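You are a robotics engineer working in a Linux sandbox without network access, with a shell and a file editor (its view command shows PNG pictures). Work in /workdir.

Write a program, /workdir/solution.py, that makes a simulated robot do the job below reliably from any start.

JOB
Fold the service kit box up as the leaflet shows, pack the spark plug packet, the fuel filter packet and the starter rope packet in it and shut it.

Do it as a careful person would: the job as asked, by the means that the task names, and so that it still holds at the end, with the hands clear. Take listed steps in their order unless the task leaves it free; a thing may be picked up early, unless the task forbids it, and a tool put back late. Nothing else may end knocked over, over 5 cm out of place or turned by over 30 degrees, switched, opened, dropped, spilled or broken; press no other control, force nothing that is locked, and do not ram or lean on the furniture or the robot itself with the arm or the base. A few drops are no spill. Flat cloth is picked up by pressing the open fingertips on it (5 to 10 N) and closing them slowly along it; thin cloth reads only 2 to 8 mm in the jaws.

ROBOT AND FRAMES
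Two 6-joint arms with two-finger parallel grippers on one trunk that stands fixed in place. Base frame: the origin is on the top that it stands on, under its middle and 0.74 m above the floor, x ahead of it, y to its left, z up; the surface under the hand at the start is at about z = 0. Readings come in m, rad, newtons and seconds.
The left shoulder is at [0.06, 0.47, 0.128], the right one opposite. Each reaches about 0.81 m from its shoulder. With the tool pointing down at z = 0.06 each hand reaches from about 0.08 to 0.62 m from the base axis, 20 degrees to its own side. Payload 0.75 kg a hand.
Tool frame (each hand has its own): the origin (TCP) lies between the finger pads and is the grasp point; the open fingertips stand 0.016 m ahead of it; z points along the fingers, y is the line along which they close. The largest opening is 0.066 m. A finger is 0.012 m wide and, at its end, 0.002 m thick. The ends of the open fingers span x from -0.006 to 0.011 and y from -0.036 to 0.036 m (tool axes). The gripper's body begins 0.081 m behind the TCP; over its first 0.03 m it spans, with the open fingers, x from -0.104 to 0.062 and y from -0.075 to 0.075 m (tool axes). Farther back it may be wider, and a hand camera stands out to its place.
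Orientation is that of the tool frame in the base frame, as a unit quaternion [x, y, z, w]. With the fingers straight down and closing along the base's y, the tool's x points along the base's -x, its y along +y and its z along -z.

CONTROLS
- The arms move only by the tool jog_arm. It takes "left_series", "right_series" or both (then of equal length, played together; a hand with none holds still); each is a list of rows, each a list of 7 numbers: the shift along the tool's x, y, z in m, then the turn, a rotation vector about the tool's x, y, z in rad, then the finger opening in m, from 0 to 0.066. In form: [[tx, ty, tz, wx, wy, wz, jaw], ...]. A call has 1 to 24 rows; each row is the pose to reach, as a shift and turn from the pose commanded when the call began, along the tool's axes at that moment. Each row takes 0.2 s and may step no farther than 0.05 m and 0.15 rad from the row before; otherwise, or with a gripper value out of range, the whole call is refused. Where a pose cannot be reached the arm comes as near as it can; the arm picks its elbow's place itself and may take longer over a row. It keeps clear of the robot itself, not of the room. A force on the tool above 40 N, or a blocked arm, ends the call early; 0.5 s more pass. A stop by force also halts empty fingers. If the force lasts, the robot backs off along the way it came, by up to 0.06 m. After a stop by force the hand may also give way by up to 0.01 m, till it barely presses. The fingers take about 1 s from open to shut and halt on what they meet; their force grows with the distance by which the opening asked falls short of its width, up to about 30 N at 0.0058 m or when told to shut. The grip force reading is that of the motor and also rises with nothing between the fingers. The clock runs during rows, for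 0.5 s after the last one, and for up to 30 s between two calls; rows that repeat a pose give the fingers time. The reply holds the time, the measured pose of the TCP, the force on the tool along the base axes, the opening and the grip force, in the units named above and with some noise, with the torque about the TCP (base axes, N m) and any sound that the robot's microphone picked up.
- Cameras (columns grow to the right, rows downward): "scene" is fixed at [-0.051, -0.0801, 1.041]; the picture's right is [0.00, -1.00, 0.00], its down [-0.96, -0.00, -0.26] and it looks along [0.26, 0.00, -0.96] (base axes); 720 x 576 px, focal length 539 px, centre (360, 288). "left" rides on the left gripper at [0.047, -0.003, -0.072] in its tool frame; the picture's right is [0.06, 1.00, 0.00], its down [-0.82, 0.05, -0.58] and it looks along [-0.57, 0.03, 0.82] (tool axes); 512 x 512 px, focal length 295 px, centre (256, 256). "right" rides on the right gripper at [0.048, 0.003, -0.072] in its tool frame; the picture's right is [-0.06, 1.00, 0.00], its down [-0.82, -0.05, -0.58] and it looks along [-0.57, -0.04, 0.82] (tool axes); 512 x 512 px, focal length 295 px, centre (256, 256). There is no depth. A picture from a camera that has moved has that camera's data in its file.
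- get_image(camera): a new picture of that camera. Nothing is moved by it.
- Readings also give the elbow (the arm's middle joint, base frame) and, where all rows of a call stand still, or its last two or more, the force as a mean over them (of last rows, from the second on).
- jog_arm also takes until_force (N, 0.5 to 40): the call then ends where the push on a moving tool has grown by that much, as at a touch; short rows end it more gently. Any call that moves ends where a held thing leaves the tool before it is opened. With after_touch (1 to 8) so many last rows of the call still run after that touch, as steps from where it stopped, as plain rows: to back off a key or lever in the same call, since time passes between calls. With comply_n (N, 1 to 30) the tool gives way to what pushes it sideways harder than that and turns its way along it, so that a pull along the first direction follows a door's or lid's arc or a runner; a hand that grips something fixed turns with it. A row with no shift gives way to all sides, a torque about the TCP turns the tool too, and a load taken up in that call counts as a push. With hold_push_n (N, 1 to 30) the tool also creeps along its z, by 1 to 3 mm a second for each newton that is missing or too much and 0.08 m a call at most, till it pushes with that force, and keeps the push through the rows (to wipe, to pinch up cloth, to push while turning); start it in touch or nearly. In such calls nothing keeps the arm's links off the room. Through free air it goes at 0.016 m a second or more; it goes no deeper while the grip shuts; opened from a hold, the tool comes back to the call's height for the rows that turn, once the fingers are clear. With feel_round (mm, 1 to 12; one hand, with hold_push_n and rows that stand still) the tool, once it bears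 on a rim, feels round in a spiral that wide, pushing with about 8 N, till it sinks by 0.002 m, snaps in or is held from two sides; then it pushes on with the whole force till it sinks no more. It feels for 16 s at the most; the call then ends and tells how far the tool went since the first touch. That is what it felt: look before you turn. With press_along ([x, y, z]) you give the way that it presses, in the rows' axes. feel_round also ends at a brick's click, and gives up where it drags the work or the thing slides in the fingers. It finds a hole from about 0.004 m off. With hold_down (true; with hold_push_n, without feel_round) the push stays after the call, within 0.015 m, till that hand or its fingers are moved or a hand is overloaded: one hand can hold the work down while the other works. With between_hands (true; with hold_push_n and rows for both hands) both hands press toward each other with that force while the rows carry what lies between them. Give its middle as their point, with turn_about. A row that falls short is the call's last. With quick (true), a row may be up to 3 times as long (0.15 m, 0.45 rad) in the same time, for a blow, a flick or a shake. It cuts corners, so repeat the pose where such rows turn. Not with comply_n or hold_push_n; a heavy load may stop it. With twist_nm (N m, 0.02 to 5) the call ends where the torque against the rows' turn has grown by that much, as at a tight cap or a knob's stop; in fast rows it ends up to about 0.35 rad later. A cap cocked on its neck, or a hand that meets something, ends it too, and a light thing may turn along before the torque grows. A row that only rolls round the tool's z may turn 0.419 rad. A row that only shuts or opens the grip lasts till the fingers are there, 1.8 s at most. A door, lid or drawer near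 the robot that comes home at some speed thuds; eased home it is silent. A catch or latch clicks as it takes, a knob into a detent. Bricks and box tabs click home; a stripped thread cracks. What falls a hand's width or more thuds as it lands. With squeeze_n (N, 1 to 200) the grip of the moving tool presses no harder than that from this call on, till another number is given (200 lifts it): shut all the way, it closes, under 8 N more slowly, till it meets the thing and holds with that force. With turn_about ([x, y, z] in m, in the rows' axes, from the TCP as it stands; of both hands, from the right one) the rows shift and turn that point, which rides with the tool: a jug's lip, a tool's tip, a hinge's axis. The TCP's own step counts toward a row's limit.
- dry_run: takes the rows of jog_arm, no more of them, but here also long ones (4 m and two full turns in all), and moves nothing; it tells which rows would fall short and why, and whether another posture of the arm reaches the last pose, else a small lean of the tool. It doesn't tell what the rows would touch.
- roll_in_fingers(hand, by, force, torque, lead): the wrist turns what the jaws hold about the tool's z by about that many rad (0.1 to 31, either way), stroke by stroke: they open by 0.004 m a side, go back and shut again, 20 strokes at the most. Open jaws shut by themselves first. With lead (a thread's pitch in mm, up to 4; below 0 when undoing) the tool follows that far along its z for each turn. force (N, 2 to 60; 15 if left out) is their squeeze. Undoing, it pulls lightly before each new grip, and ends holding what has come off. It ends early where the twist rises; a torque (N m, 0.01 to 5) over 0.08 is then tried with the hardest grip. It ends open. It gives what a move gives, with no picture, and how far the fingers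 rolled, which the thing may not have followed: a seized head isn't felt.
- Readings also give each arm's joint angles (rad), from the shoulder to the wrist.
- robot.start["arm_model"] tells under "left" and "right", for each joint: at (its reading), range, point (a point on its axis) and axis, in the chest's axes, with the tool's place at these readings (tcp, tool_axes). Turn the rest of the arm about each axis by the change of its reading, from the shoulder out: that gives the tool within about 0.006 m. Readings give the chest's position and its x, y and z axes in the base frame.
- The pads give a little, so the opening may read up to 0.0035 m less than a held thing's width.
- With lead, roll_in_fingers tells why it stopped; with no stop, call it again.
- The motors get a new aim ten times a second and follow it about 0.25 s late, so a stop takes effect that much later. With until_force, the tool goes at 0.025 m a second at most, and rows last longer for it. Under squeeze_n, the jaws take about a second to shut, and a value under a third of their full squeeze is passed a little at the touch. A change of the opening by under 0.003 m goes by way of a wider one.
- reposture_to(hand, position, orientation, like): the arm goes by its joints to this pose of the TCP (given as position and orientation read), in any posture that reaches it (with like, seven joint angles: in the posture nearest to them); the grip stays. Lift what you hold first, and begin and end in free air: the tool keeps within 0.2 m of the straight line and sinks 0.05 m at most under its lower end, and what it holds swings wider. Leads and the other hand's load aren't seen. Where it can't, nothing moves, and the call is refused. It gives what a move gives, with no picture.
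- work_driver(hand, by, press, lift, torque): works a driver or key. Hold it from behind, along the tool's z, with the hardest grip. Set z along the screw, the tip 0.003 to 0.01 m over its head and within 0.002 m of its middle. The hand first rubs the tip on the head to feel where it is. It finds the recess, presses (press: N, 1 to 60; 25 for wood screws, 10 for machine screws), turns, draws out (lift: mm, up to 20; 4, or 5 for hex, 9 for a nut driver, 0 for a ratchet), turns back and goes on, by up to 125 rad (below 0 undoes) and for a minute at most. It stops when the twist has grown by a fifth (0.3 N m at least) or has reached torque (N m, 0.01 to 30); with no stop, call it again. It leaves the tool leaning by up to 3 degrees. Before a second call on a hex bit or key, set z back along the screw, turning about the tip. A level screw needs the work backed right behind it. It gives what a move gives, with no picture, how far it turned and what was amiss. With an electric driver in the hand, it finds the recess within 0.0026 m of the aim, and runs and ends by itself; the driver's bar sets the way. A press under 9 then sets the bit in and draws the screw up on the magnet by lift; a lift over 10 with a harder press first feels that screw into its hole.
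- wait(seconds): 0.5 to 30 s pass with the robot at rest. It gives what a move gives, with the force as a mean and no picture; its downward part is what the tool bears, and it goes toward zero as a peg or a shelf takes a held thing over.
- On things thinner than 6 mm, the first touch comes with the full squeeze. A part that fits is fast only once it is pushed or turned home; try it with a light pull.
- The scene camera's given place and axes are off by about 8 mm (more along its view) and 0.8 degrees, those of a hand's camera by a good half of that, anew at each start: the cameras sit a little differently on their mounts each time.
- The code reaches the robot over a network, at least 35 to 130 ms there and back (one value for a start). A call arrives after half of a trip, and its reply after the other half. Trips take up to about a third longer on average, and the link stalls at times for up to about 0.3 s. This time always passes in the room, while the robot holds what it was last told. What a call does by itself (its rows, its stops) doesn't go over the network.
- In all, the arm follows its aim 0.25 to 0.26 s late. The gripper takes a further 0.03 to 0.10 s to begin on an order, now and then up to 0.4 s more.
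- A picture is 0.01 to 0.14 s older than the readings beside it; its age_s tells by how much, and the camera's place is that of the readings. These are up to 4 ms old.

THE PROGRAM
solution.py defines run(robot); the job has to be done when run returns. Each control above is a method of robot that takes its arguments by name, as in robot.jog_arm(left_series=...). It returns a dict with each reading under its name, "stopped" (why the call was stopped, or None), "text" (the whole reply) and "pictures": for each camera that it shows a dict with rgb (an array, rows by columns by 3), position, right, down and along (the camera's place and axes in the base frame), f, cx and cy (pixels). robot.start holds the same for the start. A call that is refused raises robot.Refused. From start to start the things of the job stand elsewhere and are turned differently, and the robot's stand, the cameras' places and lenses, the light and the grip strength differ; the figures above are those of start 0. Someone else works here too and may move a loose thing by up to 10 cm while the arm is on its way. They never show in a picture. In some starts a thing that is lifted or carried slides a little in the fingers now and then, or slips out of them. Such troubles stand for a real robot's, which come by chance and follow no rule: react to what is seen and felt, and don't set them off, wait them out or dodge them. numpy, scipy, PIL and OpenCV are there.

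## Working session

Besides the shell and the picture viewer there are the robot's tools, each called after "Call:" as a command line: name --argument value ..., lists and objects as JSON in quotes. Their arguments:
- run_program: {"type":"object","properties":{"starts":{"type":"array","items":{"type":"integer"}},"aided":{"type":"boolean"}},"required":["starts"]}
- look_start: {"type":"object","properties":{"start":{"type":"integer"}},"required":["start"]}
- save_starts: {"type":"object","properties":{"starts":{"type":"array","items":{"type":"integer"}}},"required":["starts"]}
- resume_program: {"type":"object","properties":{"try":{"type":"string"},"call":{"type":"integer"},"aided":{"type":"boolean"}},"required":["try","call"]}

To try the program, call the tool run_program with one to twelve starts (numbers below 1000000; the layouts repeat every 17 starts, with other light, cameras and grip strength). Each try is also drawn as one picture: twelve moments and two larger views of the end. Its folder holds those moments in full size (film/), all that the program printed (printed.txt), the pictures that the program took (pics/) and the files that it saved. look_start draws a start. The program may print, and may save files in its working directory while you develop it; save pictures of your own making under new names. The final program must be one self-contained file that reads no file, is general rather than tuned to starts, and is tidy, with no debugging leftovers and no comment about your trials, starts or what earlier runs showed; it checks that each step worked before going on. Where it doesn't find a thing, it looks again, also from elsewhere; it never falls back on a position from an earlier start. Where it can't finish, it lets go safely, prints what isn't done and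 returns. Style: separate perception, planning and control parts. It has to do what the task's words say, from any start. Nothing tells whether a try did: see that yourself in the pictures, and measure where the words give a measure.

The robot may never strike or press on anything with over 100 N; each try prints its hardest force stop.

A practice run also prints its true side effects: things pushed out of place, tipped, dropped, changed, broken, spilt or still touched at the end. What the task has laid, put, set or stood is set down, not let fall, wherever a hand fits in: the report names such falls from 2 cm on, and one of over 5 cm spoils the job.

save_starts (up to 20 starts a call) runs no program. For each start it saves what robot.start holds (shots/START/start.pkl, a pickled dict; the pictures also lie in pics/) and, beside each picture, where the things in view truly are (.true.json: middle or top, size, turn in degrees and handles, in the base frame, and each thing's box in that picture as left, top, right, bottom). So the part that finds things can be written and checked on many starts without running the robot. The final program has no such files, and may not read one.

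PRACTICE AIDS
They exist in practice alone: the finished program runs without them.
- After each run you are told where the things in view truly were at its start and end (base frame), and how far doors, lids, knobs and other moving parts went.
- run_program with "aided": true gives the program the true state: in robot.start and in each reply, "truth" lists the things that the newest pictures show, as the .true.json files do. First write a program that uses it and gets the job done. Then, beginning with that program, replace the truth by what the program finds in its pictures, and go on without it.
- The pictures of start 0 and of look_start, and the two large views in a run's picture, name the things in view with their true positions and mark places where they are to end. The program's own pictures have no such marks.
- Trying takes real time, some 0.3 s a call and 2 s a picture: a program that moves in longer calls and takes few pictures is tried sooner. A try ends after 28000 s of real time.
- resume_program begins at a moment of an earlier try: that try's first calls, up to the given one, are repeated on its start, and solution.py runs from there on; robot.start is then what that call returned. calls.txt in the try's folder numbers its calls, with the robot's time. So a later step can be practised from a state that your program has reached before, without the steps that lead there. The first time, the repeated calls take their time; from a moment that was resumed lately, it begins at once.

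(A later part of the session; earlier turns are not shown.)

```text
truly, at the start (base frame, m): service kit box middle [0.088, -0.216, 0.002], turned -149.0 degrees; spark plug packet middle [0.183, 0.001, 0.01], turned -55.0 degrees; service kit box inside top [0.089, -0.217, 0.003], turned -149.0 degrees; fuel filter packet middle [0.273, -0.101, 0.01], turned 14.0 degrees; starter rope packet middle [0.484, 0.134, 0.009], turned -99.0 degrees; service kit box left lid wing middle [0.269, -0.302, 0.002], turned to 0.0 degrees (shut 90.0, open 0.0); service kit box lid flap middle [0.214, -0.421, 0.002], turned to 0.0 degrees (shut 90.0, open 0.0); service kit box lid middle [0.174, -0.357, 0.002], turned to -0.0 degrees (shut 90.0, open 0.0); box leaflet middle [0.521, -0.185, 0.133], turned -80.0 degrees; service kit box left back ear middle [0.235, -0.225, 0.002], turned to 0.0 degrees (shut 90.0, open 0.0); service kit box back wall middle [0.133, -0.288, 0.002], turned to -0.0 degrees (shut 90.0, open 0.0); yellow spray tip middle [0.17, 0.38, 0.008], turned -95.0 degrees; service kit box left side middle [0.191, -0.153, 0.002], turned to 0.0 degrees (shut 90.0, open 0.0); service kit box right back ear middle [0.03, -0.351, 0.002], turned to 0.0 degrees (shut 90.0, open 0.0); red spray tip middle [0.13, 0.3, 0.008], turned -83.0 degrees
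truly, at the end (base frame, m): service kit box middle [0.205, -0.046, 0.002], turned -141.0 degrees; service kit box inside top [0.206, -0.047, 0.003], turned -141.0 degrees; yellow spray tip middle [0.17, 0.38, 0.008], turned -95.0 degrees; red spray tip middle [0.13, 0.3, 0.008], turned -83.0 degrees; box leaflet middle [0.521, -0.185, 0.133], turned -80.0 degrees; service kit box back wall middle [0.245, -0.094, 0.025], turned to 87.3 degrees (shut 90.0, open 0.0); service kit box right lid wing middle [0.136, -0.108, 0.031], turned to 87.9 degrees (shut 90.0, open 0.0); service kit box right side middle [0.13, -0.107, 0.025], turned to 90.2 degrees (shut 90.0, open 0.0); service kit box lid middle [0.21, -0.051, 0.049], turned to 92.7 degrees (shut 90.0, open 0.0)
truly, parts that move: service kit box left lid wing turns from 90 (shut) to 0 (open) degrees: 0 at the start, 0 to 172 on the way, 88.2 at the end; service kit box lid flap turns from 90 (shut) to 0 (open) degrees: 0 at the start, 0 to 109 on the way, 86.8 at the end; service kit box lid turns from 90 (shut) to 0 (open) degrees: -0 at the start, -1.1 to 92.7 on the way, 92.7 at the end; service kit box left back ear turns from 90 (shut) to 0 (open) degrees: 0 at the start, -67.1 to 159.4 on the way, 89.4 at the end; service kit box back wall turns from 90 (shut) to 0 (open) degrees: -0 at the start, -4.7 to 90.5 on the way, 87.3 at the end; service kit box left side turns from 90 (shut) to 0 (open) degrees: 0 at the start, 0 to 158.6 on the way, 89.7 at the end; service kit box right back ear turns from 90 (shut) to 0 (open) degrees: 0 at the start, -44.1 to 158.7 on the way, 88.8 at the end; service kit box right side turns from 90 (shut) to 0 (open) degrees: 0 at the start, 0 to 150.4 on the way, 90.2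 at the end
Trying again, as the arm stopped in row 10 (right hand): the force on the tool passed its limit at 40 N.
Trying again, as the arm stopped in row 9 (right hand): the force on the tool passed its limit at 44 N.
Trying again, as the arm stopped in row 8 (right hand): the force on the tool passed its limit at 40 N.
The box is folded, packed and shut.

start 307: the program ran to its end; ended at 1501 s after 648 calls; force stops 4, the hardest at 40 N; side effects: none; picture: runs/099_start307/film.png
truly, at the start (base frame, m): service kit box middle [0.155, -0.15, 0.002], turned 98.0 degrees; spark plug packet middle [0.206, 0.146, 0.01], turned 4.0 degrees; service kit box inside top [0.154, -0.15, 0.003], turned 98.0 degrees; fuel filter packet middle [0.074, 0.08, 0.01], turned -90.0 degrees; starter rope packet middle [0.497, 0.193, 0.009], turned 32.0 degrees; service kit box inner wall middle [0.292, -0.13, 0.002], turned to -0.0 degrees (shut 90.0, open 0.0); service kit box wall top middle [0.266, -0.134, 0.002], turned to -0.0 degrees (shut 90.0, open 0.0); service kit box front wall middle [0.24, -0.138, 0.002], turned to -0.0 degrees (shut 90.0, open 0.0); service kit box left front ear middle [0.259, -0.256, 0.002], turned to -0.0 degrees (shut 90.0, open 0.0); service kit box right front ear middle [0.225, -0.018, 0.002], turned to -0.0 degrees (shut 90.0, open 0.0); box leaflet middle [0.499, -0.295, 0.133], turned -104.0 degrees; service kit box left side middle [0.172, -0.269, 0.002], turned to 0.0 degrees (shut 90.0, open 0.0); service kit box right side middle [0.138, -0.031, 0.002], turned to 0.0 degrees (shut 90.0, open 0.0); service kit box back wall middle [0.071, -0.162, 0.002], turned to -0.0 degrees (shut 90.0, open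 0.0); red spray tip middle [0.18, 0.35, 0.008], turned -83.0 degrees; service kit box left back ear middle [0.088, -0.28, 0.002], turned to 0.0 degrees (shut 90.0, open 0.0)
truly, at the end (base frame, m): service kit box inside top [0.22, 0.076, 0.003], turned -82.0 degrees; yellow spray tip middle [0.22, 0.43, 0.008], turned -95.0 degrees; red spray tip middle [0.18, 0.35, 0.008], turned -83.0 degrees; box leaflet middle [0.499, -0.295, 0.133], turned -104.0 degrees; service kit box left lid wing middle [0.211, 0.168, 0.032], turned to 88.8 degrees (shut 90.0, open 0.0); service kit box left side middle [0.206, 0.172, 0.025], turned to 89.8 degrees (shut 90.0, open 0.0); service kit box lid middle [0.226, 0.077, 0.049], turned to 92.4 degrees (shut 90.0, open 0.0); service kit box back wall middle [0.281, 0.084, 0.025], turned to 87.3 degrees (shut 90.0, open 0.0); service kit box wall top middle [0.16, 0.068, 0.048], turned to 91.3 degrees (shut 90.0, open 0.0); service kit box lid flap middle [0.169, 0.069, 0.03], turned to 87.1 degrees (shut 90.0, open 0.0); service kit box inner wall middle [0.164, 0.069, 0.025], turned to 87.9 degrees (shut 90.0, open 0.0)
truly, parts that move: service kit box inner wall turns from 90 (shut) to 0 (open) degrees: -0 at the start, -0 to 108.7 on the way, 87.9 at the end; service kit box wall top turns from 90 (shut) to 0 (open) degrees: -0 at the start, -0.2 to 100.7 on the way, 91.3 at the end; service kit box front wall turns from 90 (shut) to 0 (open) degrees: -0 at the start, -0 to 90.5 on the way, 89.4 at the end; service kit box left front ear turns from 90 (shut) to 0 (open) degrees: -0 at the start, -71.9 to 161.4 on the way, 89.6 at the end; service kit box right front ear turns from 90 (shut) to 0 (open) degrees: -0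 at the start, -75.7 to 162.5 on the way, 89.6 at the end; service kit box left side turns from 90 (shut) to 0 (open) degrees: 0 at the start, 0 to 160.8 on the way, 89.8 at the end; service kit box right side turns from 90 (shut) to 0 (open) degrees: 0 at the start, 0 to 160.7 on the way, 89.6 at the end; service kit box back wall turns from 90 (shut) to 0 (open) degrees: -0 at the start, -2.4 to 90.5 on the way, 87.3 at the end
Trying again, as the arm stopped in row 10 (right hand): the force on the tool passed its limit at 40 N.
Trying again, as the arm stopped in row 9 (left hand): the force on the tool passed its limit at 40 N.
Trying again, as the flap has come down on the front wall.
The box is folded, packed and shut.

start 308: the program ran to its end; ended at 1360 s after 583 calls; force stops 6, the hardest at 45 N; side effects: none; picture: runs/099_start308/film.png
truly, at the start (base frame, m): service kit box middle [0.085, -0.26, 0.002], turned -67.0 degrees; spark plug packet middle [0.264, 0.067, 0.01], turned 56.0 degrees; service kit box inside top [0.087, -0.26, 0.003], turned -67.0 degrees; fuel filter packet middle [0.416, 0.094, 0.01], turned 124.0 degrees; starter rope packet middle [0.4, 0.234, 0.009], turned -79.0 degrees; service kit box right lid wing middle [0.283, -0.295, 0.002], turned to 0.0 degrees (shut 90.0, open 0.0); box leaflet middle [0.567, -0.25, 0.133], turned -85.0 degrees; service kit box left lid wing middle [0.197, -0.094, 0.002], turned to 0.0 degrees (shut 90.0, open 0.0); service kit box right back ear middle [0.21, -0.337, 0.002], turned to 0.0 degrees (shut 90.0, open 0.0); service kit box lid flap middle [0.307, -0.166, 0.002], turned to 0.0 degrees (shut 90.0, open 0.0); service kit box lid middle [0.237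, -0.195, 0.002], turned to -0.0 degrees (shut 90.0, open 0.0); service kit box right side middle [0.132, -0.371, 0.002], turned to 0.0 degrees (shut 90.0, open 0.0); service kit box back wall middle [0.164, -0.227, 0.002], turned to -0.0 degrees (shut 90.0, open 0.0); service kit box left back ear middle [0.116, -0.117, 0.002], turned to 0.0 degrees (shut 90.0, open 0.0); service kit box left side middle [0.038, -0.15, 0.002], turned to 0.0 degrees (shut 90.0, open 0.0); red spray tip middle [0.18, 0.35, 0.008], turned -83.0 degrees
truly, at the end (base frame, m): service kit box middle [0.2, -0.03, 0.002], turned -8.0 degrees; spark plug packet middle [0.421, 0.443, 0.01], turned 0.0 degrees; service kit box inside top [0.201, -0.029, 0.003], turned -8.0 degrees; fuel filter packet middle [0.332, 0.531, 0.01], turned 61.0 degrees; starter rope packet middle [0.331, 0.443, 0.009], turned -180.0 degrees; yellow spray tip middle [0.22, 0.43, 0.008], turned -95.0 degrees; red spray tip middle [0.18, 0.35, 0.008], turned -83.0 degrees; service kit box lid flap middle [0.235, 0.208, 0.002], turned to 0.2 degrees (shut 90.0, open 0.0); service kit box wall top middle [0.187, -0.123, 0.039], turned to 52.2 degrees (shut 90.0, open 0.0); service kit box inner wall middle [0.189, -0.108, 0.059], turned to 33.7 degrees (shut 90.0, open 0.0); service kit box lid middle [0.224, 0.133, 0.002], turned to -0.1 degrees (shut 90.0, open 0.0); box leaflet middle [0.567, -0.25, 0.133], turned -85.0 degrees; service kit box left lid wing middle [0.117, 0.152, 0.002], turned to 0.1 degrees (shut 90.0, open 0.0); service kit box right front ear middle [0.26, -0.099, 0.027], turned to 88.6 degrees (shut 90.0, open 0.0); service kit box front wall middle [0.189, -0.108, 0.018], turned to 45.7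 degrees (shut 90.0, open 0.0); service kit box right lid wing middle [0.333, 0.12, 0.002], turned to 0.1 degrees (shut 90.0, open 0.0)
truly, parts that move: service kit box right lid wing turns from 90 (shut) to 0 (open) degrees: 0 at the start, -0.2 to 0.4 on the way, 0.1 at the end; service kit box left lid wing turns from 90 (shut) to 0 (open) degrees: 0 at the start, 0 to 0.1 on the way, 0.1 at the end; service kit box right back ear turns from 90 (shut) to 0 (open) degrees: 0 at the start, -42.7 to 156 on the way, 81.9 at the end; service kit box lid flap turns from 90 (shut) to 0 (open) degrees: 0 at the start, 0 to 0.2 on the way, 0.2 at the end; service kit box lid turns from 90 (shut) to 0 (open) degrees: -0 at the start, -0.2 to 0.7 on the way, -0.1 at the end; service kit box right side turns from 90 (shut) to 0 (open) degrees: 0 at the start, 0 to 151.5 on the way, 86 at the end; service kit box back wall turns from 90 (shut) to 0 (open) degrees: -0 at the start, -0.5 to 4.2 on the way, 0.1 at the end; service kit box left back ear turns from 90 (shut) to 0 (open) degrees: 0 at the start, -75.3 to 162.5 on the way, 84.7 at the end
Trying again, as the arm stopped in row 10 (left hand): the force on the tool passed its limit at 40 N.
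Trying again, as the arm stopped in row 21 (right hand): the force on the tool passed its limit at 40 N.
Trying again, as the arm stopped in row 5 (left hand): the force on the tool passed its limit at 40 N.
Trying again, as the arm stopped in row 7 (left hand): the force on the tool passed its limit at 45 N.
Trying again, as the arm stopped in row 10 (left hand): the force on the tool passed its limit at 40 N.
Giving up, as inner wall has been tried too often.
Not done: folding the box up, packing the starter rope packet, packing the fuel filter packet, packing the spark plug packet, shutting the box.

start 309: the program ran to its end; ended at 1299 s after 542 calls; force stops 3, the hardest at 42 N; side effects: none; picture: runs/099_start309/film.png
truly, at the start (base frame, m): service kit box middle [0.193, -0.192, 0.002], turned -150.0 degrees; spark plug packet middle [0.338, 0.189, 0.01], turned 170.0 degrees; service kit box inside top [0.194, -0.194, 0.003], turned -150.0 degrees; fuel filter packet middle [0.252, 0.074, 0.01], turned 20.0 degrees; starter rope packet middle [0.367, 0.106, 0.009], turned -86.0 degrees; box leaflet middle [0.523, -0.197, 0.133], turned -82.0 degrees; service kit box left back ear middle [0.339, -0.205, 0.002], turned to 0.0 degrees (shut 90.0, open 0.0); service kit box left lid wing middle [0.372, -0.283, 0.002], turned to 0.0 degrees (shut 90.0, open 0.0); service kit box left side middle [0.297, -0.132, 0.002], turned to 0.0 degrees (shut 90.0, open 0.0); service kit box left front ear middle [0.253, -0.056, 0.002], turned to -0.0 degrees (shut 90.0, open 0.0); service kit box back wall middle [0.236, -0.266, 0.002], turned to -0.0 degrees (shut 90.0, open 0.0); service kit box lid middle [0.276, -0.335, 0.002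], turned to -0.0 degrees (shut 90.0, open 0.0); service kit box lid flap middle [0.314, -0.4, 0.002], turned to 0.0 degrees (shut 90.0, open 0.0); service kit box front wall middle [0.15, -0.118, 0.002], turned to -0.0 degrees (shut 90.0, open 0.0); service kit box inner wall middle [0.123, -0.072, 0.002], turned to -0.0 degrees (shut 90.0, open 0.0); service kit box right lid wing middle [0.183, -0.392, 0.002], turned to 0.0 degrees (shut 90.0, open 0.0)
truly, at the end (base frame, m): service kit box middle [0.18, -0.097, 0.002], turned -149.0 degrees; service kit box inside top [0.181, -0.099, 0.003], turned -149.0 degrees; red spray tip middle [0.18, 0.35, 0.008], turned -83.0 degrees; service kit box back wall middle [0.213, -0.151, 0.025], turned to 87.3 degrees (shut 90.0, open 0.0); service kit box right lid wing middle [0.104, -0.149, 0.031], turned to 89.5 degrees (shut 90.0, open 0.0); box leaflet middle [0.523, -0.197, 0.133], turned -82.0 degrees; service kit box right side middle [0.098, -0.147, 0.025], turned to 89.9 degrees (shut 90.0, open 0.0); service kit box lid middle [0.184, -0.103, 0.048], turned to 92.7 degrees (shut 90.0, open 0.0); service kit box left lid wing middle [0.262, -0.053, 0.031], turned to 89.1 degrees (shut 90.0, open 0.0)
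truly, parts that move: service kit box left back ear turns from 90 (shut) to 0 (open) degrees: 0 at the start, -52.5 to 159.4 on the way, 89.4 at the end; service kit box left lid wing turns from 90 (shut) to 0 (open) degrees: 0 at the start, 0 to 172 on the way, 89.1 at the end; service kit box left side turns from 90 (shut) to 0 (open) degrees: 0 at the start, 0 to 154.3 on the way, 89.7 at the end; service kit box left front ear turns from 90 (shut) to 0 (open) degrees: -0 at the start, -52.6 to 161.4 on the way, 89.6 at the end; service kit box back wall turns from 90 (shut) to 0 (open) degrees: -0 at the start, -1.8 to 90.5 on the way, 87.3 at the end; service kit box lid turns from 90 (shut) to 0 (open) degrees: -0 at the start, -0.1 to 92.7 on the way, 92.7 at the end; service kit box lid flap turns from 90 (shut) to 0 (open) degrees: 0 at the start, 0 to 128.8 on the way, 86.8 at the end; service kit box front wall turns from 90 (shut) to 0 (open) degrees: -0 at the start, -2.8 to 90.5 on the way, 89.4 at the end
Trying again, as the arm stopped in row 8 (right hand): the force on the tool passed its limit at 40 N.
Trying again, as the arm stopped in row 8 (right hand): the force on the tool passed its limit at 40 N.
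Trying again, as the arm stopped in row 10 (right hand): the force on the tool passed its limit at 42 N.
The box is folded, packed and shut.
```

```bash
cd /workdir; ls runs/099_start302 runs/099_start302/film; ls runs/099_start302/pics | grep png | tail -32 | tr '\n' ' '; echo; ls runs/099_start308/pics | grep png | tail -32 | tr '\n' ' '; echo; tail -75 runs/099_start302/calls.txt | cut -c1-110; cat dev/mont.py; grep -h -E "ROLL IW|BEND IW" runs/09[478]_start*/say.txt | sed -E 's/^[0-9]+ t[0-9]+ c[0-9]+ //; s/ e\[.*//; s/ [LR][FB]E.*//; s/ [LR]S.*//' | grep -B1 -A1 -E "ROLL.*FW[0-7]" | head -70
```

```text
runs/099_start302:
calls.txt
film
film.png
pics
printed.txt
solution.py

runs/099_start302/film:
00_0s.png
01_41s.png
02_92s.png
03_154s.png
04_247s.png
05_390s.png
06_544s.png
07_751s.png
08_926s.png
09_1022s.png
10_1200s.png
11_1409s.png
511_left.png 513_left.png 519_right.png 525_left.png 535_left.png 537_left.png 543_left.png 549_left.png 551_left.png 556_left.png 560_right.png 565_left.png 574_left.png 577_left.png 582_right.png 587_left.png 597_left.png 599_left.png 604_right.png 610_left.png 620_left.png 622_left.png 627_left.png 632_left.png 638_right.png 643_right.png 645_right.png 650_right.png 652_right.png 657_right.png 660_left.png 665_right.png 
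490_right.png 496_left.png 511_right.png 514_left.png 515_scene.png 517_left.png 520_right.png 525_left.png 537_left.png 539_left.png 543_right.png 545_left.png 546_scene.png 548_right.png 551_right.png 556_right.png 560_left.png 565_left.png 567_left.png 573_left.png 576_left.png 581_left.png 584_right.png 589_right.png 592_left.png 593_scene.png 599_right.png 600_scene.png 620_right.png 622_right.png 627_left.png 632_right.png 
540 1230.5 s jog_arm
541 1234.0 s jog_arm
542 1236.4 s jog_arm
543 1237.4 s reposture_to
544 1239.7 s jog_arm
545 1239.8 s get_image
546 1246.2 s jog_arm
547 1246.4 s get_image
548 1250.4 s jog_arm
549 1254.7 s jog_arm
550 1255.6 s reposture_to
551 1256.6 s jog_arm
552 1256.8 s get_image
553 1258.3 s jog_arm
554 1260.0 s jog_arm
555 1261.2 s jog_arm
556 1264.5 s jog_arm
557 1264.6 s get_image
558 1266.5 s jog_arm
559 1272.4 s jog_arm
560 1273.2 s jog_arm
561 1274.8 s jog_arm
562 1277.7 s jog_arm
563 1281.3 s jog_arm
564 1283.8 s jog_arm
565 1284.8 s reposture_to
566 1287.9 s jog_arm
567 1288.0 s get_image
568 1294.5 s jog_arm
569 1294.6 s get_image
570 1298.8 s jog_arm
571 1306.0 s reposture_to
572 1311.2 s jog_arm
573 1314.3 s jog_arm
574 1314.4 s get_image
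575 1316.9 s jog_arm
576 1318.3 s jog_arm
577 1322.8 s jog_arm
578 1325.0 s jog_arm
579 1325.1 s get_image
580 1331.5 s jog_arm
581 1333.3 s jog_arm
582 1338.8 s jog_arm
583 1342.9 s jog_arm
584 1343.0 s get_image
585 1345.5 s jog_arm
586 1346.9 s jog_arm
587 1351.1 s jog_arm
588 1353.3 s jog_arm
589 1353.4 s get_image
590 1359.8 s jog_arm
591 1359.9 s get_image
592 1362.4 s jog_arm
593 1363.9 s jog_arm
594 1367.9 s jog_arm
595 1370.5 s jog_arm
596 1370.6 s get_image
597 1372.4 s jog_arm
598 1372.5 s get_image
599 1374.5 s jog_arm
600 1376.0 s jog_arm
601 1378.3 s jog_arm
602 1380.6 s jog_arm
603 1380.7 s get_image
604 1386.3 s jog_arm
605 1391.4 s jog_arm
606 1391.5 s get_image
607 1393.1 s jog_arm
608 1394.8 s jog_arm
609 1396.0 s jog_arm
610 1398.9 s jog_arm
611 1399.0 s get_image
612 1401.1 s jog_arm
613 1405.8 s jog_arm
614 1408.7 s jog_arm
import sys,cv2,numpy as np,glob,os
# usage: mont.py out cols scale files...
out,cols,sc=sys.argv[1],int(sys.argv[2]),float(sys.argv[3]); ims=[]
for f in sys.argv[4:]:
    im=cv2.imread(f); im=cv2.resize(im,None,fx=sc*512/im.shape[0],fy=sc*512/im.shape[0],interpolation=cv2.INTER_AREA)
    cv2.putText(im,os.path.basename(f)[:-4],(4,16),0,.5,(0,255,255),1); ims.append(im)
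rows=[np.hstack(ims[i:i+cols]) for i in range(0,len(ims),cols)]
w=max(r.shape[1] for r in rows)
cv2.imwrite(out,np.vstack([np.pad(r,((0,0),(0,w-r.shape[1]),(0,0))) for r in rows]))
ROLL IW @282 l 0.51/0.12 (2) -> FW90 WT86(78) IW93(101)
ROLL IW @292 l 0.55/0.12 (2) -> FW52 WT55 IW39
ROLL IW @323 l 0.45/0.12 (3) -> FW90 WT86(77) IW93(102)
ROLL IW @312 l 0.71/0.12 (2) -> FW89 WT86(78) IW93(101)
ROLL IW @342 r 0.29/0.01 (3) -> FW49 WT48 IW26
ROLL IW @381 r 0.71/0.12 (2) -> FW90 WT86(80) IW93(98)
--
BEND IW @382 l 1.00/0.00 (3) -> FW41 WT41(55) IW19(2)
ROLL IW @402 l 0.71/0.12 (2) -> FW52 WT49(55) IW56(49)
ROLL IW @433 l 0.64/0.27 (2) -> FW89 WT86(79) IW93(100)
--
BEND IW @310 l 0.84/0.16 (2) -> FW38 WT50(56) IW9(1)
ROLL IW @329 r 0.50/0.12 (6) -> FW51 WT40(57) IW67(48)
ROLL IW @362 r 0.31/0.12 (2) -> FW89 WT86(80) IW93(99)
BEND IW @273 r 0.93/0.07 (4) -> FW43 WT32(57) IW28(1)
ROLL IW @296 l 0.49/0.12 (2) -> FW52 WT54(57) IW38
ROLL IW @327 l 0.45/0.12 (2) -> FW90 WT86(80) IW93(98)
--
BEND IW @342 l 0.87/0.10 (2) -> FW33(40) WT59(56) IW9(1)
ROLL IW @360 r 0.29/0.01 (3) -> FW61(49) WT-49(57) IW127(32)
ROLL IW @381 r 0.32/0.12 (3) -> FW52 WT31(57) IW60(29)
ROLL IW @420 r 0.70/0.12 (2) -> FW90 WT86(81) IW93(98)
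BEND IW @284 l 0.62/0.16 (2) -> FW37 WT40(59) IW23(2)
ROLL IW @301 r 0.52/0.12 (2) -> FW53 WT44(60) IW52(34)
ROLL IW @332 r 0.34/0.25 (4) -> FW89 WT86(80) IW93(98)
--
ROLL IW @294 l 0.48/0.12 (2) -> FW89 WT86(77) IW93(102)
ROLL IW @302 l 0.32/0.12 (2) -> FW19(6) WT49(84) IW30(1)
ROLL IW @317 l 0.30/0.12 (3) -> FW16(6) WT41(89) IW45(1)
ROLL IW @343 r 0.26/0.01 (5) -> FW32(8) WT93(88) IW92(1)
ROLL IW @388 l 0.69/0.27 (3) -> FW19(6) WT32(89) IW49(1)
ROLL IW @407 l 0.48/0.27 (3) -> FW11(5) WT87 IW-3(1)
ROLL IW @432 l 0.29/0.12 (4) -> FW13(5) WT39(90) IW49(1)
ROLL IW @489 r 0.48/0.12 (3) -> FW20(6) WT73(91) IW4(1)
BEND IW @404 l 0.91/0.10 (2) -> FW42 WT42(46) IW7(2)
ROLL IW @422 r 0.29/0.01 (2) -> FW52 WT44(47) IW69
ROLL IW @453 r 0.71/0.12 (2) -> FW90 WT87(71) IW94(108)
--
BEND IW @275 r 0.93/0.07 (2) -> FW40 WT18(56) IW46(2)
ROLL IW @292 l 0.55/0.12 (2) -> FW53 WT53(57) IW37(32)
ROLL IW @321 l 0.45/0.12 (3) -> FW90 WT86(70) IW93(108)
--
BEND IW @257 r 0.93/0.07 (2) -> FW38 WT49(54) IW6(1)
ROLL IW @277 l 0.55/0.12 (2) -> FW52 WT57(54) IW45(48)
ROLL IW @309 l 0.45/0.12 (2) -> FW89 WT86(79) IW93(100)
```

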